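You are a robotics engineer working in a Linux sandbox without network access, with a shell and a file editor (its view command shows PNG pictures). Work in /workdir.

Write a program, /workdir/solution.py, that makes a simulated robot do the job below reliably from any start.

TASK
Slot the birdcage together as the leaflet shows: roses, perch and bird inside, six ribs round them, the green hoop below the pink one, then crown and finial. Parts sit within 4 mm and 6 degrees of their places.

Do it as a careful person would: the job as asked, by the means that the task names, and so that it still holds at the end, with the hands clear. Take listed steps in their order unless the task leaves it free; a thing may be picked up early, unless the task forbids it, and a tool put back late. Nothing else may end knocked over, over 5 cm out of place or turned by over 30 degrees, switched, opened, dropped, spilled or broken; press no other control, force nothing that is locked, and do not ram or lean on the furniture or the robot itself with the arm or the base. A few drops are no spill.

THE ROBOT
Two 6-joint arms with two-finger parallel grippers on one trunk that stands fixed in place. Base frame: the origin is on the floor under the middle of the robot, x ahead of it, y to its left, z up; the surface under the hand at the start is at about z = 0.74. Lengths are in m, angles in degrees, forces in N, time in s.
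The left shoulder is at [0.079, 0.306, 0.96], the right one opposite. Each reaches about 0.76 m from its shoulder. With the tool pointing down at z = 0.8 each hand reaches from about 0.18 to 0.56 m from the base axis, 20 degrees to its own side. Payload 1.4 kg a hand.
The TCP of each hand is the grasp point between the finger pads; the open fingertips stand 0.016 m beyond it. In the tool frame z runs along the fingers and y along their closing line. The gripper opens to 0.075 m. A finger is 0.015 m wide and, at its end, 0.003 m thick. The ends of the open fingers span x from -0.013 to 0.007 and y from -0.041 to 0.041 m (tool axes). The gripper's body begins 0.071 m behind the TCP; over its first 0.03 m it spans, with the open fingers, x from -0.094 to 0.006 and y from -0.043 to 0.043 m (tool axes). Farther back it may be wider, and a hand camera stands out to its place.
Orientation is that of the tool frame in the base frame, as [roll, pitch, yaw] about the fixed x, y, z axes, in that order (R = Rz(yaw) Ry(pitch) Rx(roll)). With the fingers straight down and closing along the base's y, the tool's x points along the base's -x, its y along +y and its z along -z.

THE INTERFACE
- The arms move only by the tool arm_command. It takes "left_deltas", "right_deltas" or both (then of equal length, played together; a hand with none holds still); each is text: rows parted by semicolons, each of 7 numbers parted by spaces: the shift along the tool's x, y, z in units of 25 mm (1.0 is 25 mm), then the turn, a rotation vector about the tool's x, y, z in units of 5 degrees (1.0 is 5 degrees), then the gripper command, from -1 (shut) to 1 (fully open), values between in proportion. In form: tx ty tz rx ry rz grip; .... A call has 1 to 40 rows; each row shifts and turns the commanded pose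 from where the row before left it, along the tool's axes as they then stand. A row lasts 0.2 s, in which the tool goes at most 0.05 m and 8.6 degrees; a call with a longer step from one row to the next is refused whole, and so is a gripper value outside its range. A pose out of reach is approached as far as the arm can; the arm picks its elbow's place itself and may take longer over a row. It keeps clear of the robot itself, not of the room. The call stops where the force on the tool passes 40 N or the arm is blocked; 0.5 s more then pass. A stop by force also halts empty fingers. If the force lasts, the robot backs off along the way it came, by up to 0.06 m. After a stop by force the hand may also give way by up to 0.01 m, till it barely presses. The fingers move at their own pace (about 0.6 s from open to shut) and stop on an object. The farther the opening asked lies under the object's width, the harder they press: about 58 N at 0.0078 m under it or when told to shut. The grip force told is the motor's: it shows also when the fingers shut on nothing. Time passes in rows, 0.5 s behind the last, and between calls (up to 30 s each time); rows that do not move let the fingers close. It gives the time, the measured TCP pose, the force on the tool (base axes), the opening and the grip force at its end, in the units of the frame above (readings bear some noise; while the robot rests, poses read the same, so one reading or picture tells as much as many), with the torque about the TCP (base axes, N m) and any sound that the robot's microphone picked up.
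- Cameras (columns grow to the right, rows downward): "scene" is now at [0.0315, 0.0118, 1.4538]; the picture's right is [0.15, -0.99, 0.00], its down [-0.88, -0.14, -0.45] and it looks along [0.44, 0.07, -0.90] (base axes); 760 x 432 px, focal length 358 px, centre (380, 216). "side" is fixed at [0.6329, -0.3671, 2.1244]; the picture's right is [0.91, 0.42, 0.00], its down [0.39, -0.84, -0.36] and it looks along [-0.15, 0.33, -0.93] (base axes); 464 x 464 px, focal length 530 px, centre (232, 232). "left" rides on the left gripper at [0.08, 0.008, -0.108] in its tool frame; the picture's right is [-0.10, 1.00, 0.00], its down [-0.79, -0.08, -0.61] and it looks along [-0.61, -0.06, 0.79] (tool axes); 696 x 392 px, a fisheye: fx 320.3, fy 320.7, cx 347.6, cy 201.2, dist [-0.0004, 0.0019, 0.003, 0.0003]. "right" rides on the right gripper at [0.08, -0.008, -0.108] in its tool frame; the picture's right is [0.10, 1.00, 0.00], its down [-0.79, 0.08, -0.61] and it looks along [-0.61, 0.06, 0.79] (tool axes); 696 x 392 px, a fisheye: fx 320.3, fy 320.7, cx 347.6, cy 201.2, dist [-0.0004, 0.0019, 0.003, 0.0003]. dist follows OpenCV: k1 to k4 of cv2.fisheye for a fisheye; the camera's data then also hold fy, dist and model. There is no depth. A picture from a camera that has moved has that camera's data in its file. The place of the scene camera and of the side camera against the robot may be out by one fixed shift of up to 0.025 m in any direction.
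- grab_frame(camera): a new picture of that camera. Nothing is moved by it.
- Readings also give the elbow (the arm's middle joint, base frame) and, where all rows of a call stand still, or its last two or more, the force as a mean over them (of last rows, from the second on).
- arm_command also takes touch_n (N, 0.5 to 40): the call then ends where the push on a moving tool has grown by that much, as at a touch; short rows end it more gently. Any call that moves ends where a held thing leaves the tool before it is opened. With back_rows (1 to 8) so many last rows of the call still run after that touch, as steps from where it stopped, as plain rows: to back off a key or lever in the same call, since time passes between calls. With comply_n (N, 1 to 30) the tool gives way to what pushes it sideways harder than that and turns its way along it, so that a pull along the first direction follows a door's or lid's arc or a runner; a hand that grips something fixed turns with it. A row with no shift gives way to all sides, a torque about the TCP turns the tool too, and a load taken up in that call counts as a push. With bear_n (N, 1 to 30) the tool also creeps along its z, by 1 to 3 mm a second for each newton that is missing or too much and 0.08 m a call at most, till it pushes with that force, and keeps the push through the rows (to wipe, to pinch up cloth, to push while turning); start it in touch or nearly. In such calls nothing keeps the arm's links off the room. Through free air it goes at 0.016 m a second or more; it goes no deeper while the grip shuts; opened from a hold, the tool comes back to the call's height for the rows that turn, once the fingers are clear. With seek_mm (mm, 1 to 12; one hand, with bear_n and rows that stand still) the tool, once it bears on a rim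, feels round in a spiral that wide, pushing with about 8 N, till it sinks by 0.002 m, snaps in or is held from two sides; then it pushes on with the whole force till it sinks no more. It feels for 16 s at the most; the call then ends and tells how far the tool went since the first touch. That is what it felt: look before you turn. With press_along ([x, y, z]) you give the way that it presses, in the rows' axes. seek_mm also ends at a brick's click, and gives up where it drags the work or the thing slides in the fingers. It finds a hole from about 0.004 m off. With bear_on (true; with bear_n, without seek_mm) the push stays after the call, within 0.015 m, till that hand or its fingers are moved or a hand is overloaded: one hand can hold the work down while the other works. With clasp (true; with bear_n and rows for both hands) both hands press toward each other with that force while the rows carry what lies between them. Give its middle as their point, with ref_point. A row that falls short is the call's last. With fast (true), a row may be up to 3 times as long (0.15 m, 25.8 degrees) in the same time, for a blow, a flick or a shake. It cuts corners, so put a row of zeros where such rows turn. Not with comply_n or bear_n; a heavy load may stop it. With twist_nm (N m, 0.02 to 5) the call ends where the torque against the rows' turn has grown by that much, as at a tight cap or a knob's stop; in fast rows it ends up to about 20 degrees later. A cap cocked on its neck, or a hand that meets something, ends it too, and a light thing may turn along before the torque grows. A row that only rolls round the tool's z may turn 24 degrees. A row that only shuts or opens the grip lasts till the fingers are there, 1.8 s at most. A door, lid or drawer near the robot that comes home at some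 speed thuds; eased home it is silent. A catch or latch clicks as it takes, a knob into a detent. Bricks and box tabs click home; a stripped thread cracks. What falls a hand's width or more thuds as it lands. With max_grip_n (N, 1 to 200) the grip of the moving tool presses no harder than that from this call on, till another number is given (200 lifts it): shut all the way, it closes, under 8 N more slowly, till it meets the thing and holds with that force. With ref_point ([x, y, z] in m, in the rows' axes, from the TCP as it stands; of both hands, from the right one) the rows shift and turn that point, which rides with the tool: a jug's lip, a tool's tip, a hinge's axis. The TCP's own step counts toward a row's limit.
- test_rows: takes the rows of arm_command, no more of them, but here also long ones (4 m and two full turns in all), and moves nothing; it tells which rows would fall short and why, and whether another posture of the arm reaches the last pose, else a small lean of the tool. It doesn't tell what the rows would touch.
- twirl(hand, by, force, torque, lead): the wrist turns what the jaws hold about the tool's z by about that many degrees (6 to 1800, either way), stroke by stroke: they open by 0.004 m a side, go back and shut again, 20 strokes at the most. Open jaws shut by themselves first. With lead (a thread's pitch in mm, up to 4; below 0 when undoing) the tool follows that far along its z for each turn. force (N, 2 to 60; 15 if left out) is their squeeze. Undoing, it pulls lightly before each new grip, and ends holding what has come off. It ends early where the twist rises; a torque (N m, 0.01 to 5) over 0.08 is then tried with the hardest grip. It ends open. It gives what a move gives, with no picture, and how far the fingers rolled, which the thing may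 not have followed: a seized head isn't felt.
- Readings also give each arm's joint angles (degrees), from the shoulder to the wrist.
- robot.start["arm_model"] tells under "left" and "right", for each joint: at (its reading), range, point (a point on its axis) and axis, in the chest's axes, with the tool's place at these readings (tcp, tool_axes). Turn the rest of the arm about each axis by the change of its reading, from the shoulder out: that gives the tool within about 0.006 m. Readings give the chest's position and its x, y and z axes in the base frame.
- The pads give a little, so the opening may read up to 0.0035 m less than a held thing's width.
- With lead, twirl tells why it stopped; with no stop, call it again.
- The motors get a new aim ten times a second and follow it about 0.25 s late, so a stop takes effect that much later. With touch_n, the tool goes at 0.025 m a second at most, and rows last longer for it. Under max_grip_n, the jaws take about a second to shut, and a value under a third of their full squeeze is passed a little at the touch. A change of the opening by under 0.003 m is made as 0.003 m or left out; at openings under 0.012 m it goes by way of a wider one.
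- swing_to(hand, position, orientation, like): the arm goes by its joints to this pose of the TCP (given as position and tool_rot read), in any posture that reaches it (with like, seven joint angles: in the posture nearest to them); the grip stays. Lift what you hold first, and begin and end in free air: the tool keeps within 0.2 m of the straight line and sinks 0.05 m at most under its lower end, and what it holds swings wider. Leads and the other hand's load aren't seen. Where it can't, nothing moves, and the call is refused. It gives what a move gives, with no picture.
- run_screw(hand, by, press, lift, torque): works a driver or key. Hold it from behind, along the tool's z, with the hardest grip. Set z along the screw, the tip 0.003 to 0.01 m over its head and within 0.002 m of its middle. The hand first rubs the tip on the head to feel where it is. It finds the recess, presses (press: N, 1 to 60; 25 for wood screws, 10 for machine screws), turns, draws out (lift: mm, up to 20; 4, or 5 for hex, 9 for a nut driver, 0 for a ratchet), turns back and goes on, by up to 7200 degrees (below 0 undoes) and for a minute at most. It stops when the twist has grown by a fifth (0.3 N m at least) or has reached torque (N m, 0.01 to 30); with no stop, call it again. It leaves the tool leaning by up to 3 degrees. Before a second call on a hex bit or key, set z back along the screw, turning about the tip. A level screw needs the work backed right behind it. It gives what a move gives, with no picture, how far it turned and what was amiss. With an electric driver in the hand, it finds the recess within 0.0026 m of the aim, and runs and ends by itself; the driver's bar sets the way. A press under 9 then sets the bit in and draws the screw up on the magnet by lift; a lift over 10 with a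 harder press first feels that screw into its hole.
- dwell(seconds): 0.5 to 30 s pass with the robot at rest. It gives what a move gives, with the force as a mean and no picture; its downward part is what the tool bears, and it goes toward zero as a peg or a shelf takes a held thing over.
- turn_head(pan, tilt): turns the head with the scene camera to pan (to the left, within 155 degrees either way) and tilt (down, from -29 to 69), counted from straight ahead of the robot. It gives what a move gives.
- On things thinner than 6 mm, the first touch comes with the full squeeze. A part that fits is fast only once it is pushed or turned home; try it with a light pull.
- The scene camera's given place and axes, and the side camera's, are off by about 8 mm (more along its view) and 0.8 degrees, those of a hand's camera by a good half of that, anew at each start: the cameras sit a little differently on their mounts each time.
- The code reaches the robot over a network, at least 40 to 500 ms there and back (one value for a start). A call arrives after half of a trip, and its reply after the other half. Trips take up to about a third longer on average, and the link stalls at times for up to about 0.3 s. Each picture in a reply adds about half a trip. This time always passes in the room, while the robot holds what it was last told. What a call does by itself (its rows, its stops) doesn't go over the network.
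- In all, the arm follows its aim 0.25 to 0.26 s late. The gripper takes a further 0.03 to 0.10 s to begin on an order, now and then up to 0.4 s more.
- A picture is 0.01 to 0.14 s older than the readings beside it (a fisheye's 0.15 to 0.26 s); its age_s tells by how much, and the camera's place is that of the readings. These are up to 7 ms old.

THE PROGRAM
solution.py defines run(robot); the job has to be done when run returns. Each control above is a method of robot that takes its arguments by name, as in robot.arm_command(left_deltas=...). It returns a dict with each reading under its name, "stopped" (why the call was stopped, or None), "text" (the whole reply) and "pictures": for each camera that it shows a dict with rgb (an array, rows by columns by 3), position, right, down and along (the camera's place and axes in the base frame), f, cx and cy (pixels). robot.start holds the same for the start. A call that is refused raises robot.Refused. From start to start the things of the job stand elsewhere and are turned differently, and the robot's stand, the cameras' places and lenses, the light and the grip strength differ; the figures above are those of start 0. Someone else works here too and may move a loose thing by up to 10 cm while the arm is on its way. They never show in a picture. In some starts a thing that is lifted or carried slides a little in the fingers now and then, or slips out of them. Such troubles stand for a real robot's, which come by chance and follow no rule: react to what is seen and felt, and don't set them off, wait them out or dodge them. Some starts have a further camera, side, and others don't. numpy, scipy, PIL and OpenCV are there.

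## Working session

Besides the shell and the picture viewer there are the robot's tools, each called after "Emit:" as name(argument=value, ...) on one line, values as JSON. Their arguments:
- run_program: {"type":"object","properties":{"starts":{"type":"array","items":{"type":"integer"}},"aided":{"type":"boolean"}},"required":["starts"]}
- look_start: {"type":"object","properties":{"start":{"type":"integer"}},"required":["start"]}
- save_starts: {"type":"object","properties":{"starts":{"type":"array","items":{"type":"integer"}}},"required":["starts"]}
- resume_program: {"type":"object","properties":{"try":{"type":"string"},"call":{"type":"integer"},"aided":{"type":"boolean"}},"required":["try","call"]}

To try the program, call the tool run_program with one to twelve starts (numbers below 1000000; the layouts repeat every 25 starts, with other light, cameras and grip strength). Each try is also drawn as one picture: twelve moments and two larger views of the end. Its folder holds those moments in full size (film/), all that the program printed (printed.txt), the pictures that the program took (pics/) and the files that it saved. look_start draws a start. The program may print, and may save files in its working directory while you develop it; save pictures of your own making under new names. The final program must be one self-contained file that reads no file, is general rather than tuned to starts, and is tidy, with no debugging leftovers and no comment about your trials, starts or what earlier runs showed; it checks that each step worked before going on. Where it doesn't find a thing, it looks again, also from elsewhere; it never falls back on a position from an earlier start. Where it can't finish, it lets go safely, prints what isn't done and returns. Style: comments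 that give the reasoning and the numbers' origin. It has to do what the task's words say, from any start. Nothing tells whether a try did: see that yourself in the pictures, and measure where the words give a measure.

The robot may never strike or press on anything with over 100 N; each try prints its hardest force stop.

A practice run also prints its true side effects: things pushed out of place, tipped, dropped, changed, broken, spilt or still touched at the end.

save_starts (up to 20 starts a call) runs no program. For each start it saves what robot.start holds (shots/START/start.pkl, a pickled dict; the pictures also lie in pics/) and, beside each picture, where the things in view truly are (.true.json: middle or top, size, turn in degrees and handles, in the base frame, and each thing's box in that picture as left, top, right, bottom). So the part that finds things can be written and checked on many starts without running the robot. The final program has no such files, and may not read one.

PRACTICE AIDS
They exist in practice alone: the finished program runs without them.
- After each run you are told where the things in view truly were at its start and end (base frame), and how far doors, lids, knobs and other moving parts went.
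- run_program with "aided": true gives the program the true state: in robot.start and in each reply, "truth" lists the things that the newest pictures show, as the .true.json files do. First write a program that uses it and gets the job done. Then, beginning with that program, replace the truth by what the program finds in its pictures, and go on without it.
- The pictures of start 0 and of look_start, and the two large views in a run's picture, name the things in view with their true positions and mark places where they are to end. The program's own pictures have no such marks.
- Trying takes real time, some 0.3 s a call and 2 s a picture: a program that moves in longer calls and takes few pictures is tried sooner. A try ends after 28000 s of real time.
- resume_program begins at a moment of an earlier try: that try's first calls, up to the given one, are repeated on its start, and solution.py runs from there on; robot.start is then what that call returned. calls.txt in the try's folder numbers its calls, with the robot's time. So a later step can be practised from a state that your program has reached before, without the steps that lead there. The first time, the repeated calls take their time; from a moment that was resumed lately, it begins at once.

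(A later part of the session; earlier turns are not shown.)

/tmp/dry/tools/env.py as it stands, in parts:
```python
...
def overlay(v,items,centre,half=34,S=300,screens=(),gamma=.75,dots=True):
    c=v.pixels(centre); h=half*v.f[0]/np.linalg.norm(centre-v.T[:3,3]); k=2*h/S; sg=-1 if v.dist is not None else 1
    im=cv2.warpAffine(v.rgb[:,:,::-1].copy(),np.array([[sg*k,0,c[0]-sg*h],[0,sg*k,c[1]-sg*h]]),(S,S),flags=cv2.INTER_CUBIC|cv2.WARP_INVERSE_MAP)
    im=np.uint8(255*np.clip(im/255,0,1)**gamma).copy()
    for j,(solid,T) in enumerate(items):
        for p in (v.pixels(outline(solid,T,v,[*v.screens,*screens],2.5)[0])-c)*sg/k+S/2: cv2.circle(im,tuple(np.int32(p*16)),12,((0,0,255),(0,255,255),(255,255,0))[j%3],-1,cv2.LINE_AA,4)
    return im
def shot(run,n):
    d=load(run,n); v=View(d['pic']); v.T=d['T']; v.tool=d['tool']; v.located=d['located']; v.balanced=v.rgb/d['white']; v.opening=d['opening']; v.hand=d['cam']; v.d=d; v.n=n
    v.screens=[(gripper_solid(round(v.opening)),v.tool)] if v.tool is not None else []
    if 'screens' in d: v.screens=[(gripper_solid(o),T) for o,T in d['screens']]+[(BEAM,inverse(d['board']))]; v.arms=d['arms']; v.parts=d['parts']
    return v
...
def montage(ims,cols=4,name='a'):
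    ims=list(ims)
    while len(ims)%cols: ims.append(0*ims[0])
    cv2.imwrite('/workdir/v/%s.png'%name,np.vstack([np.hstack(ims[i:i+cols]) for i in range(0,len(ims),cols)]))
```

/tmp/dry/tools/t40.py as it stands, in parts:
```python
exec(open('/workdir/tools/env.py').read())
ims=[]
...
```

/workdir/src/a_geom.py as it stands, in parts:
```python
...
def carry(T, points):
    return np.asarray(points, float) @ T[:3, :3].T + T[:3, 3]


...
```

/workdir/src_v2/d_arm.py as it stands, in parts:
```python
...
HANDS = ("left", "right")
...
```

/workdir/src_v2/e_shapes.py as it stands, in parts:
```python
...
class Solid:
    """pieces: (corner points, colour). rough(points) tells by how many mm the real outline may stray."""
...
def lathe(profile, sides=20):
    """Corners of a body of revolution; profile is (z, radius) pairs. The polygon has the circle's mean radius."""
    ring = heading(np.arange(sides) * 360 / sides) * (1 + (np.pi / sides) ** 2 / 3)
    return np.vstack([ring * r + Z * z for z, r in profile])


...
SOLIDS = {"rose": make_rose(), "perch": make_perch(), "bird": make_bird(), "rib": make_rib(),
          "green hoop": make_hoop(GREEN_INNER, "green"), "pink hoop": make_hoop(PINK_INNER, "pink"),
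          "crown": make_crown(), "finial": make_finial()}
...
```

```bash
cd /workdir && export OMP_NUM_THREADS=1 OPENBLAS_NUM_THREADS=1 && cat tools/t40.py; grep -n -i -B1 -A6 "crown" src/e_shapes.py src/j_find.py | head -80; cat > tools/t49.py <<'E'
# close crops with the held/any part outlined. usage: t49.py RUN kind half n n n ...   (suffix r = raw)
exec(open('/workdir/tools/env.py').read())
run_,kind,half=sys.argv[1],sys.argv[2].replace('_',' '),float(sys.argv[3]); ims=[]
for a in sys.argv[4:]:
    v=shot(run_,int(a.rstrip('r'))); h=v.d['hold']
    i=h[1] if h and v.parts[h[1]][0]==kind else min((i for i,p in enumerate(v.parts) if p[0]==kind and p[1] is not None),key=lambda i:np.linalg.norm((v.parts[i][1]-v.T)[:3,3]))
    T=v.parts[i][1]
    if h and h[1]==i: T=v.d['screens'][HANDS.index(h[0])][1]@h[2]
    im=overlay(v,[] if a.endswith('r') else [(SOLIDS[kind],T)],carry(T,SOLIDS[kind].middle),half,S=380)
    cv2.putText(im,a+v.hand[0],(4,16),0,.55,(0,255,0),2); ims.append(im)
montage(ims,min(4,len(ims)))
E
python tools/t49.py 16s25 crown 55 177r 178r 179r 180r 181r 182r 183 184 185 186 195 196
```

```text
exec(open('/workdir/tools/env.py').read())
ims=[]
for a in sys.argv[1:]:
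    run,n=a.split(':'); v=shot(run,int(n)); im=np.uint8(255*(v.rgb[:,:,::-1]/255.)**.8).copy()
    p,_,_,c=MARKS; k=unhidden(v,p+.3*Z,[(FIXTURES,np.eye(4)),*v.screens],3)&(np.arange(len(p))%3==0)
    for q in v.pixels(p[k]): cv2.circle(im,tuple(np.int32(q*16)),8,(0,255,255),-1,cv2.LINE_AA,4)
    for kind,T,_ in v.parts:
        if T is not None:
            for q in v.pixels(outline(SOLIDS[kind],T,v,v.screens,3)[0]): cv2.circle(im,tuple(np.int32(q*16)),10,(0,0,255),-1,cv2.LINE_AA,4)
    if v.hand in HANDS: im=im[::-1,::-1]
    im=cv2.resize(np.ascontiguousarray(im),(696,392)); cv2.putText(im,f"{a} {v.hand} {v.located}",(5,20),0,.7,(0,255,255),2); ims.append(im)
montage(ims,2)
src/e_shapes.py-117-
src/e_shapes.py:118:def make_crown():
src/e_shapes.py-119-    return Solid([(lathe([(0, 27.5), (11, 27.5), (15, 25), (18.5, 18), (20.5, 9), (21, 3)], 36), "gold")])
src/e_shapes.py-120-
src/e_shapes.py-121-
src/e_shapes.py-122-# A rib, as rungs from its outer to its inner edge: (distance from the cage's axis, height over the floor).
src/e_shapes.py-123-RIB_RUNGS = np.array([
src/e_shapes.py-124-    [66, -18, 50, -18], [66, 0, 50, 0], [72, 0, 44.2, 0], [72, 2.5, 44.2, 2.5], [72, 7, 52.7, 7], [72, 25, 54.7, 25],
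--
src/e_shapes.py-152-          "green hoop": make_hoop(GREEN_INNER, "green"), "pink hoop": make_hoop(PINK_INNER, "pink"),
src/e_shapes.py:153:          "crown": make_crown(), "finial": make_finial()}
src/e_shapes.py-154-
src/e_shapes.py-155-FIXTURES = Solid([(lathe([(0, FLOOR_RADIUS), (FLOOR_TOP, FLOOR_RADIUS)], 48), "white"),
src/e_shapes.py-156-                  (lathe([(0, FLOOR_RADIUS + 4), (5, FLOOR_RADIUS + 4)], 48), "white")]
src/e_shapes.py-157-                 + [(block(box[:2], box[2:], [0, top]), "wood") for box, top in BATTENS])
src/e_shapes.py-158-
src/e_shapes.py-159-# A finger in the tool's frame, from its tip back: z, x of its back edge, thickness. Its front edge is at x = 6.
--
src/j_find.py-5-MAIN_COLOUR = {"rose": "rose", "perch": "gold", "bird": "blue", "rib": "white", "green hoop": "green",
src/j_find.py:6:               "pink hoop": "pink", "crown": "gold", "finial": "white"}
src/j_find.py-7-
src/j_find.py-8-# The turns in which each shape comes to rest on a level top. The bird's round body lets it roll a long way over.
src/j_find.py:9:RESTS = {"rose": [Y * 0, Y * 61, Y * 145], "perch": [Y * 91, Y * 180], "finial": [Y * 0, Y * 90], "crown": [Y * 0, Y * 180],
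src/j_find.py-10-         "bird": [X * side * roll for side in (-1, 1) for roll in (76, 90, 105, 120, 135)] + [Y * -46, Y * -160],
src/j_find.py-11-         "rib": [X * -90, X * 90], "green hoop": [Y * 0], "pink hoop": [Y * 0]}
src/j_find.py-12-PEG_DEPTH = {"rose": 8, "perch": 10, "bird": 8, "finial": 8}
src/j_find.py-13-
src/j_find.py-14-Sighting = collections.namedtuple("Sighting", "score T covariance")
src/j_find.py-15-CONVINCING = 0.62       # a part in plain view scores 0.7 to 0.9, a patch that only has its colour under 0.6
```

View /workdir/v/a.png

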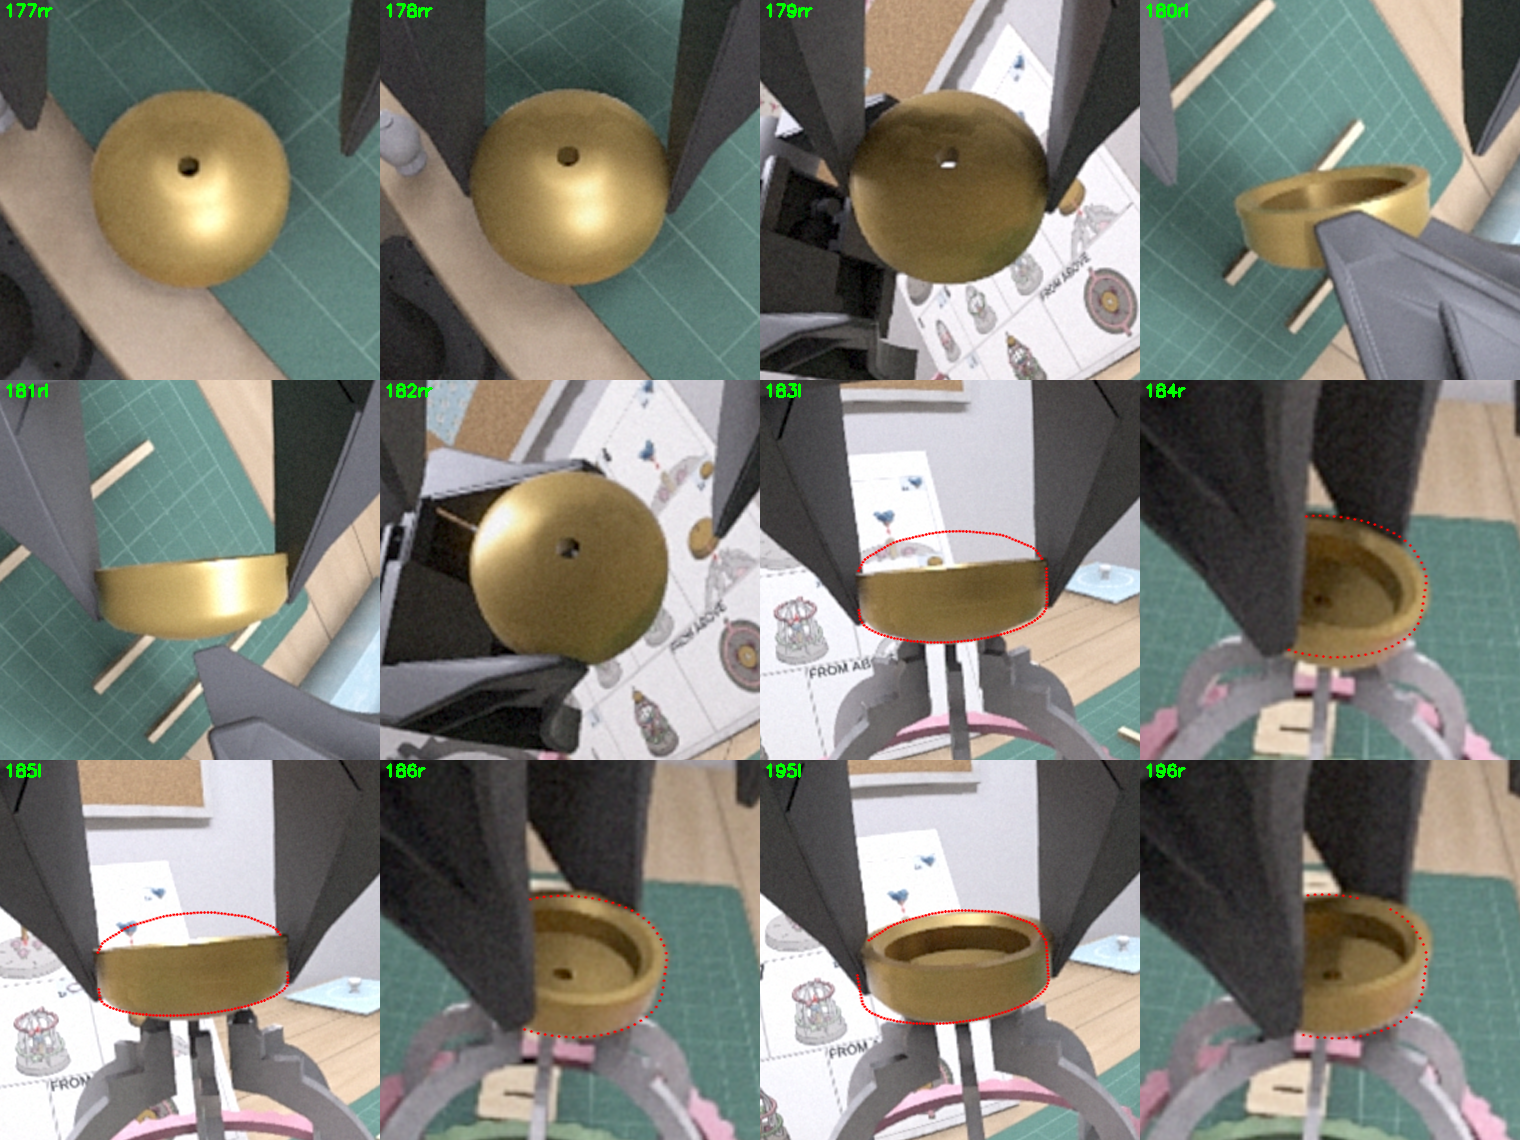

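```bash
cd /workdir && grep -E "FILL|  pick|hand_over|  insert|set_down|PRINT|=verify" runs/016_start28/log.txt | cut -c1-170 | head -50
```

```text
   88 FILL 0 rose t=10
   93   pick rose at [-197.5  304.5    8. ] tilt 0.0 yaw 0.0: r w27 @[-2, 0, 16] 40/45/r-6 open 45 c1.2
  177   insert r w27 @[-2, -2, 12] 43/60/r-7 open 45 c3.6
  284    =verify rose off [0.6 1.9]
  284 FILL 1 rose t=70
  286   pick rose at [-223.6  208.     2. ] tilt 0.0 yaw 0.0: r w27 @[-2, 0, 16] 40/45/r-6 open 45 c1.4
  375   insert r w27 @[-1, -1, 15] 44/61/r-7 open 45 c2.0
  489    =verify rose off [0.3 2.3]
  489 FILL 2 rose t=115
  491   pick rose at [-218.7  -39.6    2.1] tilt 0.0 yaw 0.0: l w27 @[-2, 0, 16] 40/-120/r-6 open 45 c1.4
  533   insert l w27 @[1, 1, 13] 44/-45/r-7 open 45 c2.6
  678    =verify rose off [0.8 1.8]
  678 FILL 3 perch t=154
  679   pick perch at [-214.3  113.8    9.7] tilt 91.8 yaw 119.7 axis -60: r w14 @[4, 0, 24] 8/-60/r1 open 32 c2.8
  736   set_down r w14 @[-4, 0, 26] 31/-45/r1 open 20 c16.7
  791   pick perch at [-81.8 107.8   9.1] tilt 91.0 yaw 58.3 axis -122: r w16 @[2, 0, 50] 41/58/r-7 open 34 c3.0
  861   insert r w16 @[-3, 0, 48] 49/-46/r8 open 34 c2.8
  992    =verify perch off [1.5 0.4]
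  992 FILL 4 bird t=221
  994   pick bird at [-112.6  206.6   18.4] tilt 117.3 yaw -143.6 axis 130: l w2 @[-20, 6, 16] 22/-36/r1 open 20 c3.9
 1071   insert l w2 @[-19, 7, 15] 96/4/r-3 open 20 c9.1
 1246   pick bird at [-0.2  0.7 74.8] tilt 1.8 yaw 110.0: r w14 @[10, 1, 28] 60/91/r-9 open 32 c1.9
 1352   insert r w14 @[9, 1, 28] 59/-44/r-9 open 32 c5.1
 1505   pick bird at [ 3.1 -3.  74.9] tilt 1.3 yaw -23.9: l w14 @[10, -1, 28] 61/-4/r-9 open 32 c1.8
 1539 PRINT Trying again, as the bird could not be lifted
 1637   pick bird at [25.3 11.9 40.5] tilt 105.7 yaw -84.0 axis 7: r w53 @[1, -3, 18] 30/21/r-5 open 63 c8.5
 1680   hand_over giver 75/100/r-5 [-193.  247.   84.] taker l w22 @[-4, 0, 17] 51/-99/r6 open 40 c3.2 c7.5
 1756   insert l w22 @[-4, 0, 17] 45/-71/r-7 open 40 c3.0
 1870    =verify bird off [0.2 1.2]
 1894 FILL 5 rib t=479
 1894   pick rib at [-13.9 374.9  20.1] tilt 0.3 yaw 180.0: l w4 @[3, 0, 74] 75/0/r-10 open 22.0 c1.9
 1940   hand_over giver 75/-80/r-10 [-137.   87.  124.] taker r w4 @[-8, 0, 120] 45/100/r-7 open 22 c2.7 c6.5
 2061   insert r w4 @[-8, 0, 120] 45/30/r-7 open 22 c1.7
 2237    =verify rib off [0.7 0.3]
 2237 FILL 6 rib t=541
 2237   pick rib at [-14.  328.6  20.1] tilt 0.2 yaw -179.4: l w4 @[-32, 0, 150] 30/0/r-5 open 22.0 c2.8
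 2278   hand_over giver 75/-80/r0 [-191.    7.  124.] taker r w14 @[1, -9, 73] 8/25/r0 open 32 c6.7 c12.0
 2406   insert r w14 @[1, -11, 74] 74/59/r-10 open 32 c1.7
 2512    =verify rib off [0.7 0.7]
 2512 FILL 7 rib t=603
 2513   pick rib at [-13.2 144.8  20.3] tilt 0.5 yaw -179.8: r w4 @[1, 0, 45] 60/0/r-9 open 22.0 c1.1
 2557   insert r w4 @[0, 0, 45] 60/89/r-9 open 22 c1.1
 2677    =verify rib off [1.5 0.7]
 2677 FILL 8 rib t=652
 2678   pick rib at [-13.6 190.7  20.2] tilt 0.3 yaw -179.5: r w4 @[1, 0, 45] 60/0/r-9 open 22.0 c1.1
 2724   insert r w4 @[1, 0, 41] 60/29/r-9 open 22 c1.0
 3189 PRINT Trying again, as the rib has turned too far in the fingers
 3192   hand_over giver 75/80/r-8 [-138.  248.   84.] taker l w4 @[-29, 0, 149] 50/-63/r6 open 22 c1.8 c4.1
 3325   hand_over giver 15/-40/r0 [-138.  248.  174.] taker r w12.5 @[2, 2, 59] 63/5/r6 open 30.5 c4.1 c8.1
 3440   insert r w12.5 @[2, 2, 58] 30/-63/r5 open 30.5 c2.7
```

```bash
cd /workdir && grep -E "FILL|  pick|hand_over|  insert|set_down|PRINT|=verify" runs/016_start30/log.txt | cut -c1-170 | tail -32;  grep -E "FILL|  pick|hand_over|  insert|set_down|PRINT|=verify" runs/016_start44/log.txt | cut -c1-170 | sed -n 16,70p
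```

```text
 1043    =verify perch off [1.3 0.4]
 1043 FILL 4 bird t=226
 1044   pick bird at [-116.1 -168.9   18.1] tilt 115.9 yaw 56.6 axis -30: r w2 @[-20, 6, 16] 20/164/r1 open 20 c4.0
 1133 PRINT Trying again, as the fingers shut to 1 mm on the bird
 1179   pick bird at [-115.  -169.1   18.8] tilt 118.7 yaw 55.2 axis -30: r w53 @[0, 4, 19] 5/48/r0 open 71 c4.5
 1205   pick bird at [-119.5 -159.2    7.2] tilt 72.9 yaw 53.8 axis -31: r w2 @[-24, 5, 18] 10/31/r1 open 20 c2.8
 1268 PRINT Trying again, as the fingers shut to 1 mm on the bird
 1292   pick bird at [-119.1 -159.3    7.1] tilt 72.3 yaw 53.8 axis -30: r w2 @[-25, 5, 18] 10/28/r-1 open 20 c2.3
 1363 PRINT Trying again, as the fingers shut to 1 mm on the bird
 1390   pick bird at [-121.7 -160.     7.5] tilt 74.6 yaw 59.3 axis -27: l w2 @[-20, 6, 16] 36/-82/r-6 open 20 c2.4
 1459 PRINT Trying again, as the fingers shut to 1 mm on the bird
 1483   pick bird at [-124.  -158.4    8.5] tilt 78.0 yaw 63.5 axis -23: r w2 @[-26, 4, 18] 27/81/r-4 open 20 c2.4
 1511 PRINT Trying again, as the fingers shut to 1 mm on the bird
 1522   pick bird at [-124.4 -160.4    8.3] tilt 77.0 yaw 68.9 axis -17: r w2 @[-26, 4, 18] 25/86/r4 open 20 c2.4
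 1555 PRINT Trying again, as the fingers shut to 1 mm on the bird
 1568   pick bird at [-127.6 -159.4    7.2] tilt 72.0 yaw 71.6 axis -12: r w2 @[-21, 2, 16] 14/-44/r-2 open 20 c2.3
 1585   pick bird at [-131.2 -159.3    7.9] tilt 77.1 yaw 79.4 axis -8: r w2 @[-23, 6, 17] 8/20/r0 open 20 c2.4
 1619 PRINT Trying again, as the fingers shut to 1 mm on the bird
 1632   pick bird at [-131.3 -159.5    7.8] tilt 77.6 yaw 80.2 axis -8: r w2 @[-20, 6, 16] 28/-58/r-5 open 20 c3.0
 1678 PRINT Trying again, as the fingers shut to 1 mm on the bird
 1701   pick bird at [-134.5 -158.6    9.4] tilt 82.2 yaw 83.8 axis -5: r w2 @[-25, 5, 18] 17/101/r-3 open 20 c3.0
 1745   insert r w2 @[-25, 4, 19] 77/-9/r3 open 20 c8.3
 1895   pick bird at [ 3.8 -1.3 74.4] tilt 4.8 yaw 53.8: r w22 @[-3, 0, 14] 10/50/r-2 open 40 c1.8
 1929   pick bird at [ 1.1  0.5 76.2] tilt 16.1 yaw 49.6: r w14 @[10, -1, 29] 35/84/r-5 open 32 c1.8
 1992   insert r w14 @[13, -1, 28] 44/-38/r-7 open 32 c1.2
 2017 PRINT Trying again, as the right hand was stopped on its way: stopped in row 6 (right hand): the held thing left the tool; the commanded pose is now the measured on
 2085   pick bird at [-114.7   95.5   12.6] tilt 92.9 yaw 15.1 axis -76: l w2 @[-23, 6, 17] 9/105/r1 open 20 c2.6
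 2141 PRINT Trying again, as the fingers shut to 1 mm on the bird
 2156   pick bird at [-114.    95.3   13.4] tilt 94.1 yaw 13.4 axis -78: l w2 @[-25, 5, 18] 19/69/r-3 open 20 c2.7
 2216 PRINT Trying again, as the fingers shut to 1 mm on the bird
 2234   pick bird at [-114.7   94.2   12.2] tilt 90.8 yaw 16.6 axis -74: l w2 @[-23, 6, 17] 7/116/r0 open 20 c4.5
 2287 PRINT Not in place: bird, rib, rib, rib, rib, rib, rib, green hoop, pink hoop, crown, finial
  817    =verify perch off [1.2 0.2]
  817 FILL 4 bird t=180
  818   pick bird at [-192.3 -238.8   15.1] tilt 104.6 yaw 60.4 axis -31: r w2 @[-20, 6, 16] 20/-144/r-2 open 20 c3.4
  884 PRINT Trying again, as the fingers shut to 1 mm on the bird
  927   pick bird at [-191.9 -238.6   15.8] tilt 107.3 yaw 58.7 axis -32: r w53 @[0, 4, 19] 13/-55/r-2 open 71 c4.0
 1002   hand_over giver 75/39/r-5 [-143.  156.   84.] taker l w22 @[-3, 0, 14] 54/-98/r7 open 40 c2.4 c6.9
 1194   insert l w22 @[-3, 0, 13] 29/-71/r-5 open 40 c2.7
 1333    =verify bird off [0.7 0.5]
 1346 FILL 5 rib t=304
 1347   pick rib at [-13.8 375.   20.1] tilt 0.1 yaw -179.9: l w4 @[3, 0, 74] 75/0/r-10 open 22.0 c1.7
 1402   hand_over giver 75/-81/r-10 [-147.   -4.  124.] taker r w4 @[-8, 0, 120] 45/98/r-7 open 22 c3.2 c6.9
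 1496   insert r w4 @[-8, 0, 121] 44/30/r-7 open 22 c2.2
 1571    =verify rib off [0.2 0.2]
 1571 FILL 6 rib t=360
 1572   pick rib at [-13.5 328.9  20.2] tilt 0.2 yaw 179.9: l w4 @[-32, 0, 150] 30/0/r-5 open 22.0 c2.8
 1596   hand_over giver 75/-81/r0 [-204.  -83.  124.] taker r w14 @[1, -9, 73] 8/24/r0 open 32 c6.7 c12.0
 1705   insert r w14 @[1, -11, 73] 74/60/r-10 open 32 c1.6
 1797    =verify rib off [0.7 1.4]
 1797 FILL 7 rib t=431
 1798   pick rib at [-13.7 144.9  20.1] tilt 0.2 yaw 179.9: r w4 @[1, 0, 45] 60/0/r-9 open 22.0 c1.6
 1862   insert r w4 @[1, 0, 45] 60/89/r-9 open 22 c1.1
 2053    =verify rib off [0.9 0.7]
 2053 FILL 8 rib t=478
 2054   pick rib at [-13.7 191.5  20.1] tilt 0.1 yaw -179.5: l w4 @[1, 0, 45] 60/1/r-9 open 22.0 c1.1
 2106   insert l w4 @[2, 0, 44] 60/30/r-9 open 22 c1.1
 2281    =verify rib off [0.8 0.5]
 2281 FILL 9 rib t=516
 2281   pick rib at [-13.9 237.   20.2] tilt 0.2 yaw -179.7: l w4 @[1, 0, 45] 60/0/r-9 open 22.0 c1.1
 2317   insert l w4 @[1, 0, 45] 60/-29/r-9 open 22 c1.0
 2415    =verify rib off [0.4 0.9]
 2415 FILL 10 rib t=544
 2415   pick rib at [-13.9 283.   20.1] tilt 0.1 yaw -179.6: l w4 @[1, 0, 45] 60/0/r-9 open 22.0 c0.9
 2447   insert l w4 @[-1, 0, 47] 61/-90/r-9 open 22 c1.2
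 2549    =verify rib off [1.  0.6]
 2549 FILL 11 green hoop t=573
 2549   pick green hoop at [  10.9 -187.1    8.6] tilt 0.5 yaw -0.1: r w14 @[-96, 0, 4] 50/0/r-8 open 32 c2.3
 2571   insert r w14 @[-95, 0, 5] 51/-1/r-8 open 32 c0.9
 2694    =verify green hoop off [1.5 0.1]
 2694 FILL 12 pink hoop t=614
 2694   pick pink hoop at [  11.2 -366.5    8.5] tilt 0.5 yaw 0.0: r w14 @[-89, 0, 5] 35/-1/r-6 open 32 c2.2
 2722   insert r w14 @[-89, 0, 5] 35/0/r-6 open 32 c1.0
 2840    =verify pink hoop off [0.8 0.3]
 2840 FILL 13 crown t=650
 2841   pick crown at [-160.9 -306.9   -0. ] tilt 0.0 yaw 0.0: r w55 @[-4, 0, 11] 40/45/r-6 open 73 c3.1
 2895   insert r w55 @[-1, -1, 12] 40/30/r-6 open 73 c1.5
 3012    =verify crown off [0.7 0.8]
 3012 FILL 14 finial t=690
 3013   pick finial at [-207.   -40.3    8. ] tilt 0.0 yaw 0.0: l w16 @[-1, 0, 13] 50/-45/r-8 open 34 c1.2
 3048   insert l w16 @[0, 0, 12] 49/-45/r-8 open 34 c2.5
 3239    =verify finial off [1.6 0.7]
 3278 PRINT The birdcage is together.
```

```bash
cd /workdir && grep -h -E "max_grip_n': (7|25)\}" runs/01[1-6]*/log.txt | awk '{for(i=1;i<=NF;i++) if($i=="w") print $(i+1)}' | awk -F/ '$1<2.9' | sort -n | tr '\n' ' '; echo; awk '$1>=1044 && $1<=1135' runs/016_start30/log.txt | cut -c1-170;  awk '$1>=1701 && $1<=2020' runs/016_start30/log.txt | cut -c1-170
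```

```text
0.7/43N 0.7/45N 0.7/50N 0.7/50N 1.0/24N 1.0/26N 1.0/33N 1.0/50N 1.0/50N 1.0/50N 1.0/54N 1.1/35N 1.1/35N 1.2/24N 1.2/24N 1.2/25N 1.2/35N 1.4/22N 1.4/24N 1.6/9N 1.8/6N 1.8/8N 
 1044   pick bird at [-116.1 -168.9   18.1] tilt 115.9 yaw 56.6 axis -30: r w2 @[-20, 6, 16] 20/164/r1 open 20 c4.0
 1069      #122 arm r 28  F [-1.  1.  0.] w 19.6/0N 
 1072      #123 shot 50 r [ 0.2  1.6 -0.7  0.   0.   0.1] 
 1076    =sight True [-115.  -169.1   18.8] tilt 118.7 yaw 55.2 axis -30
 1097      #124 arm r 8 {'touch_n': 10} F [ 2. -2.  3.] w 19.6/0N 
 1105      #125 arm r 1  F [-1. -0.  6.] w 19.6/0N 
 1119      #126 arm r 1 {'max_grip_n': 7} F [-2. -0.  0.] w 1.0/33N 
 1124      #127 arm r 1 {'max_grip_n': 200} F [ 1. -0.  1.] w 19.9/0N 
 1133      #128 arm r 3  F [-0.  0. -1.] w 19.9/0N 
 1133 PRINT Trying again, as the fingers shut to 1 mm on the bird
 1133   audit  [state 128] t=246
 1701   pick bird at [-134.5 -158.6    9.4] tilt 82.2 yaw 83.8 axis -5: r w2 @[-25, 5, 18] 17/101/r-3 open 20 c3.0
 1715      #206 arm r 19  F [-1.  1.  1.] w 20.3/0N 
 1717      #207 shot 76 r [-0.2  0.2 -0.   0.1 -0.1  0.1] 
 1721    =sight True [-133.6 -161.1    8. ] tilt 76.9 yaw 85.2 axis -2
 1731      #208 arm r 8 {'touch_n': 10} F [0. 0. 1.] w 20.3/0N 
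 1737      #209 arm r 1 {'max_grip_n': 7} F [ 0. -1. -1.] w 1.8/8N 
 1739      #210 arm r 1 {'max_grip_n': 25} F [-0. -0.  0.] w 1.4/24N 
 1743      #211 arm r 4  F [ 0.  1. -1.] w 1.4/22N 
 1745      #212 shot 77 r [-0.2  0.1 -0.1  0.1 -0.   0.1] 
 1745    =measure sup 0.85 dP [-1.1  3.1 -0.4 -3.7 -0.3 -2.6] [-138.3 -161.9   37.6] tilt 79.6 yaw 89.4 axis 2
 1745   pass_on  [state 212] t=459
 1745   insert r w2 @[-25, 4, 19] 77/-9/r3 open 20 c8.3
 1762      #213 arm l 20  F [0. 1. 1.] w 19.9/0N 
 1777      #214 arm r 18  F [0. 1. 1.] w 1.4/23N 
 1793      #215 arm l 15  F [-1.  0.  1.] w 19.9/0N 
 1793    =watch True 24/-89/r-4 [ -7.  34. 187.]
 1796      #216 shot 78 r [-1.7  0.9 -1.  -0.1 -0.   0. ] 
 1801      #217 shot 79 l [ 0.1  0.6  0.5  0.1 -0.1  0.1] 
 1801    =measure sup 0.81 dP [ 0.  -0.  -0.3 -1.1 -0.   0. ] tip [-1.7  0.9] h 17.7 lean [  1.3   0.5 120.1]
 1801    =refit perch sup 0.95 n 142 off [ 0.6 -0.  -1.1] 0.30
 1809      #218 arm r 2 {'touch_n': 15.0} F [-0. -2.  2.] w 1.4/23N 
 1813      #219 arm r 1  F [-1. -1.  1.] w 1.4/23N 
 1818      #220 arm r 1  F [-1. -1.  0.] w 1.4/23N 
 1822      #221 shot 80 r [ 0.7 -1.  -0.2 -0.1  0.  -0.1] 
 1828      #222 shot 81 l [-0.1  0.   0.  -0.  -0.   0. ] 
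 1828    =measure sup 0.82 dP [ 0.  -0.   0.2  0.1  0.2 -0.2] tip [ 0.9 -0. ] h 10.8 lean [ -0.2   0.6 119.9]
 1828    =refit perch sup 0.94 n 128 off [ 0.7  0.2 -1.1] 0.50
 1852      #223 arm r 12  F [-1. -1.  0.] w 1.4/22N 
 1860      #224 arm r 2  F [-2. -1.  3.] w 1.4/23N 
 1863      #225 shot 82 r [ 0.4 -1.   0.5 -0.1  0.  -0.1] 
 1868      #226 shot 83 l [-0.1 -0.   0.   0.  -0.  -0. ] 
 1869    =measure sup 0.90 dP [ 0.3 -0.1  0.5  1.1  1.3 -0.7] tip [ 2.8 -2.2] h -0.6 lean [ -2.7   0.1 118.7]
 1869    =refit perch sup 0.90 n 108 off [ 0.6 -0.  -1.1] 1.00
 1881      #227 arm r 1 {'max_grip_n': 200} F [-0. -0.  0.] w 20.3/0N 
 1888      #228 arm r 4  F [ 1.  1. -2.] w 20.3/0N 
 1890      #229 shot 84 r [ 0.3 -0.9 -1.4  0.1  0.  -0.1] 
 1894      #230 shot 85 l [-0. -0. -0. -0. -0. -0.] 
 1895    =refit bird sup 0.66 n 176 off  [ 3.8 -1.3 74.4] tilt 4.8 yaw 53.8
 1895   fetch  [state 230] t=488
 1895   pick bird at [ 3.8 -1.3 74.4] tilt 4.8 yaw 53.8: r w22 @[-3, 0, 14] 10/50/r-2 open 40 c1.8
 1910      #231 arm l 15  F [-0.  0.  0.] w 19.9/0N 
 1924      #232 arm r 19  F [-1. -1. -0.] w 40.3/0N 
 1927      #233 shot 86 r [ 0.6  0.1  0.2 -0.1  0.  -0.3] 
 1928    =sight True [ 1.1  0.5 76.2] tilt 16.1 yaw 49.6
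 1928   fetch  [state 233] t=499
 1929   pick bird at [ 1.1  0.5 76.2] tilt 16.1 yaw 49.6: r w14 @[10, -1, 29] 35/84/r-5 open 32 c1.8
 1940      #234 arm r 6  F [ 1.  0. -0.] w 32.2/0N 
 1944      #235 shot 87 r [ 0.5 -0.7 -0.7 -0.   0.   0.1] 
 1945    =sight True [ 1.2  0.8 76.2] tilt 16.0 yaw 49.6
 1955      #236 arm r 8 {'touch_n': 10} F [ 0. -1.  1.] w 32.2/0N 
 1969      #237 arm r 1 {'max_grip_n': 7} F [-0.  0.  0.] w 12.9/6N 
 1978      #238 arm r 1 {'max_grip_n': 25} F [-1. -1. -0.] w 12.6/23N 
 1987      #239 arm r 4  F [ 2.  0. -0.] w 12.6/22N 
 1991      #240 shot 88 r [ 0.4 -0.3  0.2  0.   0.  -0.1] 
 1992    =measure sup 0.82 dP [ 0.5 -3.7 -1.1  8.4 -1.5 -5.1] tip [ 2.3 -2.4] h 29.8 lean [  0.4  11.8 116.9]
 1992   pass_on  [state 240] t=513
 1992   insert r w14 @[13, -1, 28] 44/-38/r-7 open 32 c1.2
 2017      #241 arm r 23  F [1. 1. 0.] w 0.0/0N stopped in row 6 (right hand): the held thing left the tool; the commanded pose is now the measured one
 2017 PRINT Trying again, as the right hand was stopped on its way: stopped in row 6 (right hand): the held thing left the tool; the commanded pose is now the measured on
```

```bash
cd /workdir && awk '$1>=1246 && $1<=1540' runs/016_start28/log.txt | cut -c1-170 | grep -v shot; echo;  awk '$1>=2678 && $1<=3195' runs/016_start28/log.txt | cut -c1-170
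```

```text
 1246   pick bird at [-0.2  0.7 74.8] tilt 1.8 yaw 110.0: r w14 @[10, 1, 28] 60/91/r-9 open 32 c1.9
 1290      #143 arm l 28  F [-1. -0. -2.] w 19.9/0N 
 1303      #144 arm r 16  F [-2. -0.  0.] w 31.5/0N 
 1306    =sight True [ 0.   2.2 75. ] tilt 1.8 yaw 110.0
 1312      #146 arm r 1  F [-2.  1. -0.] w 31.5/0N 
 1316      #147 arm r 8 {'touch_n': 10} F [-0. -1.  1.] w 31.5/0N 
 1318      #148 arm r 1  F [-3.  1.  0.] w 31.5/0N 
 1335      #149 arm r 1 {'max_grip_n': 7} F [-2.  1.  0.] w 13.2/7N 
 1340      #150 arm r 1 {'max_grip_n': 25} F [-2.  1.  0.] w 12.9/22N 
 1349      #151 arm r 4  F [-0. -0. -1.] w 12.9/21N 
 1352    =measure sup 0.77 dP [-1.2  0.5  2.   0.6 -2.3  0.4] tip [-2.7  4.3] h 25.9 lean [  2.9  -1.4 179.2]
 1352   pass_on  [state 152] t=300
 1352   insert r w14 @[9, 1, 28] 59/-44/r-9 open 32 c5.1
 1384      #153 arm r 26  F [-0. -1.  1.] w 12.7/21N 
 1407      #154 arm l 20  F [ 2. -0.  1.] w 19.9/0N 
 1407    =watch True 48/-75/r-7 [-69. 226. 234.]
 1415    =measure sup 0.78 dP [ 0.6 -0.1 -1.   0.   0.4 -0.1] tip [-2.2 -0.6] h 18.9 lean [ 0.3  0.5 45.2]
 1415    =refit perch sup 0.94 n 139 off [ 0.8 -1.2 -1.3] 0.60
 1425      #157 arm r 2 {'touch_n': 15.0} F [ 0.  1. -1.] w 12.7/21N 
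 1428      #158 arm r 1  F [-1. -0.  0.] w 12.7/20N 
 1432    =measure sup 0.78 dP [ 0.4  0.  -0.7 -0.1  0.8  0.2] tip [-0.9  1. ] h 10.5 lean [ 0.9  0.1 44.9]
 1432    =refit perch sup 0.88 n 153 off [ 0.7 -1.  -1.2] 0.70
 1440      #161 arm r 1 {'touch_n': 15.0} F [-2. -3.  1.] w 12.7/21N 
 1445      #162 arm r 1  F [ 0. -0.  1.] w 12.7/21N 
 1451    =measure sup 0.78 dP [ 0.4 -0.  -0.9  0.4  1.1  0.1] tip [-0.5  1.4] h 11.5 lean [ 1.1  0.6 44.5]
 1451    =refit perch sup 0.88 n 157 off [ 0.7 -1.1 -1.4] 0.90
 1455      #165 arm r 1 {'touch_n': 15.0} F [-2. -2. -0.] w 12.7/21N 
 1461      #166 arm r 1  F [-0. -1. -1.] w 12.7/21N 
 1464      #167 arm r 1  F [-2. -3. -0.] w 12.7/21N 
 1472    =measure sup 0.78 dP [-0.2  0.   0.5 -0.6 -0.1 -0.2] tip [0.7 0.1] h 10.0 lean [-0.2 -0.4 45.5]
 1472    =refit perch sup 0.88 n 157 off [ 0.7 -0.7 -1.6] 1.40
 1484      #170 arm r 13  F [2. 2. 0.] w 12.7/21N 
 1488      #171 arm r 2  F [ 0. -0.  1.] w 12.7/21N 
 1493    =measure sup 0.72 dP [-1.   0.2  1.6 -0.9 -1.3  0.3] tip [ 3.1 -3.3] h 1.0 lean [-1.4 -1.7 46.1]
 1493    =refit perch sup 0.96 n 165 off [ 1.4 -1.8 -1.3] 2.60
 1498      #174 arm r 1 {'max_grip_n': 200} F [ 1. -0.  1.] w 31.8/0N 
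 1500      #175 arm r 4  F [2. 3. 1.] w 31.8/0N 
 1504    =refit bird sup 0.84 n 170 off  [ 3.1 -3.  74.9] tilt 1.3 yaw -23.9
 1504   fetch  [state 177] t=330
 1505   pick bird at [ 3.1 -3.  74.9] tilt 1.3 yaw -23.9: l w14 @[10, -1, 28] 61/-4/r-9 open 32 c1.8
 1511      #178 arm r 14  F [ 2. -0.  1.] w 31.8/0N 
 1517      #179 arm l 16  F [0. 0. 0.] w 31.9/0N 
 1519    =sight True [ 4.7 -1.5 74.7] tilt 1.3 yaw -25.4
 1521      #181 arm l 1  F [ 0.  0. -0.] w 31.9/0N 
 1524      #182 arm l 8 {'touch_n': 10} F [-3.  3.  0.] w 31.9/0N 
 1529      #183 arm l 1 {'max_grip_n': 7} F [-1.  0.  1.] w 13.7/4N 
 1534      #184 arm l 1 {'max_grip_n': 25} F [-1.  1.  1.] w 13.0/22N 
 1539      #185 arm l 4  F [-2.  1. -1.] w 0.0/45N stopped in row 4 (left hand): the held thing left the tool; the commanded pose is now the measured one
 1539 PRINT Trying again, as the bird could not be lifted

 2678   pick rib at [-13.6 190.7  20.2] tilt 0.3 yaw -179.5: r w4 @[1, 0, 45] 60/0/r-9 open 22.0 c1.1
 2688      #352 arm l 19  F [-0. -0. -0.] w 21.3/0N 
 2702      #353 arm r 20  F [-2. -4.  1.] w 22.1/0N 
 2704      #354 shot 142 r [-0.9 -0.2  1.3 -0.   0.1  0. ] 
 2704    =sight True [-12.6 191.5  19.9] tilt 0.8 yaw -179.3
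 2706      #355 arm r 1  F [-1. -1.  2.] w 22.1/0N 
 2710      #356 arm r 8 {'touch_n': 10} F [-2. -2.  0.] w 22.1/0N 
 2712      #357 arm r 1  F [-1. -0.  0.] w 22.1/0N 
 2713      #358 arm r 1  F [ 1.  2. -1.] w 22.1/0N 
 2717      #359 arm r 1 {'max_grip_n': 200} F [ 0.  0. -0.] w 3.2/58N 
 2722      #360 arm r 4  F [-0.  1. -2.] w 3.2/58N 
 2724      #361 shot 143 r [ 0.9 -0.2 -2.3 -0.   0.1 -0. ] 
 2724    =measure sup 0.77 dP [-1.2  0.3 -1.7 -0.8  0.8 -0.8] [-12.6 192.1  50.3] tilt 0.1 yaw -178.1
 2724   pass_on  [state 361] t=672
 2724   insert r w4 @[1, 0, 41] 60/29/r-9 open 22 c1.0
 2736      #362 arm r 12  F [-1. -0.  1.] w 3.2/58N 
 2754      #363 arm l 17  F [-3.  2. -1.] w 21.3/0N 
 2754    =watch True 36/-75/r-6 [-83.  56. 154.]
 2756      #364 shot 144 r [ 0.2 -0.9  0.8  0.1 -0.1 -0.2] 
 2760      #365 shot 145 l [ 0.7  0.1  1.2 -0.  -0.2 -0. ] 
 2761    =measure sup 0.80 dP [ 0.7 -0.4 -2.6  1.3  0.   0.8] tip [-1.7 -3.9] h 31.4 lean [-0.2  0.  -1.8]
 2767      #366 arm r 3 {'touch_n': 15.0} F [-0. -0.  1.] w 3.2/58N 
 2769      #367 arm r 1  F [ 0. -0. -0.] w 3.2/58N 
 2771      #368 shot 146 r [-0.6  0.7 -0.5 -0.   0.1  0.1] 
 2774      #369 shot 147 l [-0.2  0.1 -0.4  0.   0.1  0. ] 
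 2774    =measure sup 0.73 dP [ 0.2 -0.   0.3  0.1 -0.3  0.4] tip [-0.4  0.8] h 19.4 lean [ 0.4 -0.  -0.1]
 2791      #370 arm r 9  F [-6. -2.  6.] w 3.2/58N 
 2804      #371 arm r 5  F [1. 1. 2.] w 3.2/58N 
 2806      #372 shot 148 r [ 1.4  0.8  4.5  0.3 -0.5  0.1] 
 2810      #373 shot 149 l [-0.1 -0.  -0.1  0.   0.   0. ] 
 2812    =measure sup 0.60 dP [ 1.8  0.3 -3.2  0.1  0.9  0.6] tip [8.3 5.6] h 14.3 lean [ 1.7 -2.3 -0.1]
 2831      #374 arm r 2  F [ 2.  2. -1.] w 3.2/57N 
 2840      #375 arm r 2 {'touch_n': 15.0} F [-1.  1. -1.] w 3.2/58N 
 2847      #376 arm r 1  F [ 2.  0. -0.] w 3.2/58N 
 2852      #377 arm r 1  F [ 0. -0.  1.] w 3.2/58N 
 2855      #378 shot 150 r [-0.8 -0.3 -2.4 -0.2  0.2  0.1] 
 2859      #379 shot 151 l [ 0.6  0.5  0.3  0.   0.1 -0.1] 
 2859    =measure sup 0.62 dP [ 1.1 -0.   0.2 -0.1 -0.3  0. ] tip [-3.7 -1.3] h 15.1 lean [-0.2  0.7 -0. ]
 2872      #380 arm r 2  F [ 0. -1. -1.] w 3.2/58N 
 2879      #381 arm r 2 {'touch_n': 15.0} F [-1. -0.  0.] w 3.2/58N 
 2885      #382 arm r 1  F [0. 0. 1.] w 3.2/58N 
 2887      #383 arm r 1  F [-0. -0. -0.] w 3.2/58N 
 2890      #384 shot 152 r [ 0.  -0.  -0.  -0.   0.  -0.1] 
 2893      #385 shot 153 l [ 0.4  0.4  0.2  0.   0.1 -0. ] 
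 2894    =measure sup 0.63 dP [-0.1 -0.1  0.   0.1 -0.1 -0.3] tip [-0.2 -0.2] h 20.6 lean [-0.4 -0.1  0.3]
 2913      #386 arm r 10  F [1. 0. 1.] w 3.2/58N 
 2925      #387 arm r 5  F [-4. -2.  9.] w 3.2/58N 
 2928      #388 shot 154 r [-0.2 -0.3 -0.5  0.   0.1 -0. ] 
 2932      #389 shot 155 l [ 0.  0.  0.  0.  0. -0.] 
 2932    =measure sup 0.66 dP [ 0.6  0.2 -0.4 -0.2  0.3  0. ] tip [7.4 3.9] h 8.2 lean [ 0.9 -2.   0.2]
 2949      #390 arm r 4  F [ 3.  1. -5.] w 3.2/58N 
 2962      #391 arm r 4 {'touch_n': 15.0} F [-0.  1. -1.] w 3.2/58N 
 2967      #392 arm r 1  F [-1. -1.  0.] w 3.2/58N 
 2973      #393 arm r 1  F [-0.  1.  0.] w 3.2/58N 
 2975      #394 shot 156 r [-0.   0.1  0.   0.   0.  -0. ] 
 2980      #395 shot 157 l [-0.8 19.3 -0.1  0.  -0.   0.1] BOARD MOVED [  0.5 -19.5   0.    0.    0.   -0.1]
 2981    =measure sup 0.57 dP [-0.2 -0.2  0.4  0.2  0.1 -0.4] tip [ 1.8 -1.1] h 21.8 lean [-0.4 -0.4  0. ]
 3006      #396 arm r 6 {'touch_n': 15.0} F [ 1.  1. -1.] w 3.2/58N 
 3012      #397 arm r 1  F [ 1.  0. -1.] w 3.2/58N 
 3018      #398 arm r 1  F [-0.  0. -0.] w 3.2/58N 
 3020      #399 shot 158 r NOT LOCATED 
 3026      #400 shot 159 l [-0.   0.  -0.1  0.  -0.   0. ] 
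 3026    =measure sup 0.63 dP [-1.7  0.1  0.9 -0.4 -1.  -0.2] tip [2.5 0.4] h 21.8 lean [ 0.6 -1.   0.4]
 3036      #401 arm r 1 {'touch_n': 15.0} F [ 0. -0. -1.] w 3.2/58N 
 3042      #402 arm r 1  F [1. 0. 0.] w 3.2/58N 
 3044      #403 shot 160 r NOT LOCATED 
 3050      #404 shot 161 l [-0.   0.  -0.1  0.  -0.   0. ] 
 3050    =measure sup 0.65 dP [-0.2  0.  -0.3 -0.1  0.4 -0.1] tip [ 0.  -1.2] h 21.4 lean [-0.1  0.3  0.2]
 3083      #405 arm r 14  F [1. 0. 1.] w 3.2/58N 
 3122      #406 arm r 21  F [2. 0. 1.] w 3.2/58N 
 3125      #407 shot 162 r NOT LOCATED 
 3130      #408 shot 163 l [-0.  0. -0.  0. -0.  0.] 
 3131    =measure sup 0.67 dP [ 0.6 -0.  -0.2 -0.1  0.4  0.1] tip [ 4.4 -0.3] h 17.0 lean [ 0.  -0.4  0.3]
 3142      #409 arm r 1  F [ 0.  0. -0.] w 3.2/58N 
 3147      #410 arm r 1 {'touch_n': 15.0} F [ 2.  0. -2.] w 3.2/58N 
 3154      #411 arm r 1  F [-1. -1.  1.] w 3.2/58N 
 3160      #412 arm r 1  F [-0.  0.  0.] w 3.2/58N 
 3163      #413 shot 164 r [  0.7 -19.3  -0.4  -0.    0.   -0.2] BOARD MOVED [-0.7 19.4  0.   0.   0.   0.2]
 3170      #414 shot 165 l [-0.1 -0.  -0.   0.   0.   0. ] 
 3171    =measure sup 0.68 dP [ 0.8 -0.1 -5.2 -0.5 10.2 -0.6] tip [ -6.8 -22.4] h 22.1 lean [-5.4  8.8  0.6]
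 3189      #415 arm r 2  F [ 1. -0. -1.] w 3.2/58N 
 3189 PRINT Trying again, as the rib has turned too far in the fingers
 3189   pass_on  [state 415] t=736
 3191      #416 shot 166 r [-0.3  0.   0.1  0.  -0.   0. ] 
 3192    =measure sup 0.67 dP [ 0.  -0.  -0.   0.1 -0.  -0. ] tip [ -5.9 -22. ] h 26.6 lean [-5.4  8.8  0.5]
 3192   hand_over giver 75/80/r-8 [-138.  248.   84.] taker l w4 @[-29, 0, 149] 50/-63/r6 open 22 c1.8 c4.1
```

```bash
cd /workdir && export OMP_NUM_THREADS=1 OPENBLAS_NUM_THREADS=1 && cat > tools/t50.py <<'E'
# crops round a board point with floor + held part outlined. usage: t50.py RUN x y z half n...
exec(open('/workdir/tools/env.py').read())
run_=sys.argv[1]; c=np.array(sys.argv[2:5],float); half=float(sys.argv[5]); ims=[]
FL=Solid([(lathe([(0,82),(25,82)],48),'white')])
for a in sys.argv[6:]:
    v=shot(run_,int(a.rstrip('r'))); h=v.d['hold']; items=[(FL,np.eye(4))]
    if h: items.append((SOLIDS[v.parts[h[1]][0]],v.d['screens'][HANDS.index(h[0])][1]@h[2]))
    im=overlay(v,[] if a.endswith('r') else items,c,half,S=380)
    cv2.putText(im,a+v.hand[0],(4,16),0,.55,(0,255,0),2); ims.append(im)
montage(ims,min(4,len(ims)))
E
python tools/t50.py 16s28 -45 -26 25 60 146 147 148 149 150 151 152 153 154 155 156 157
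```

```text
(no output)
```

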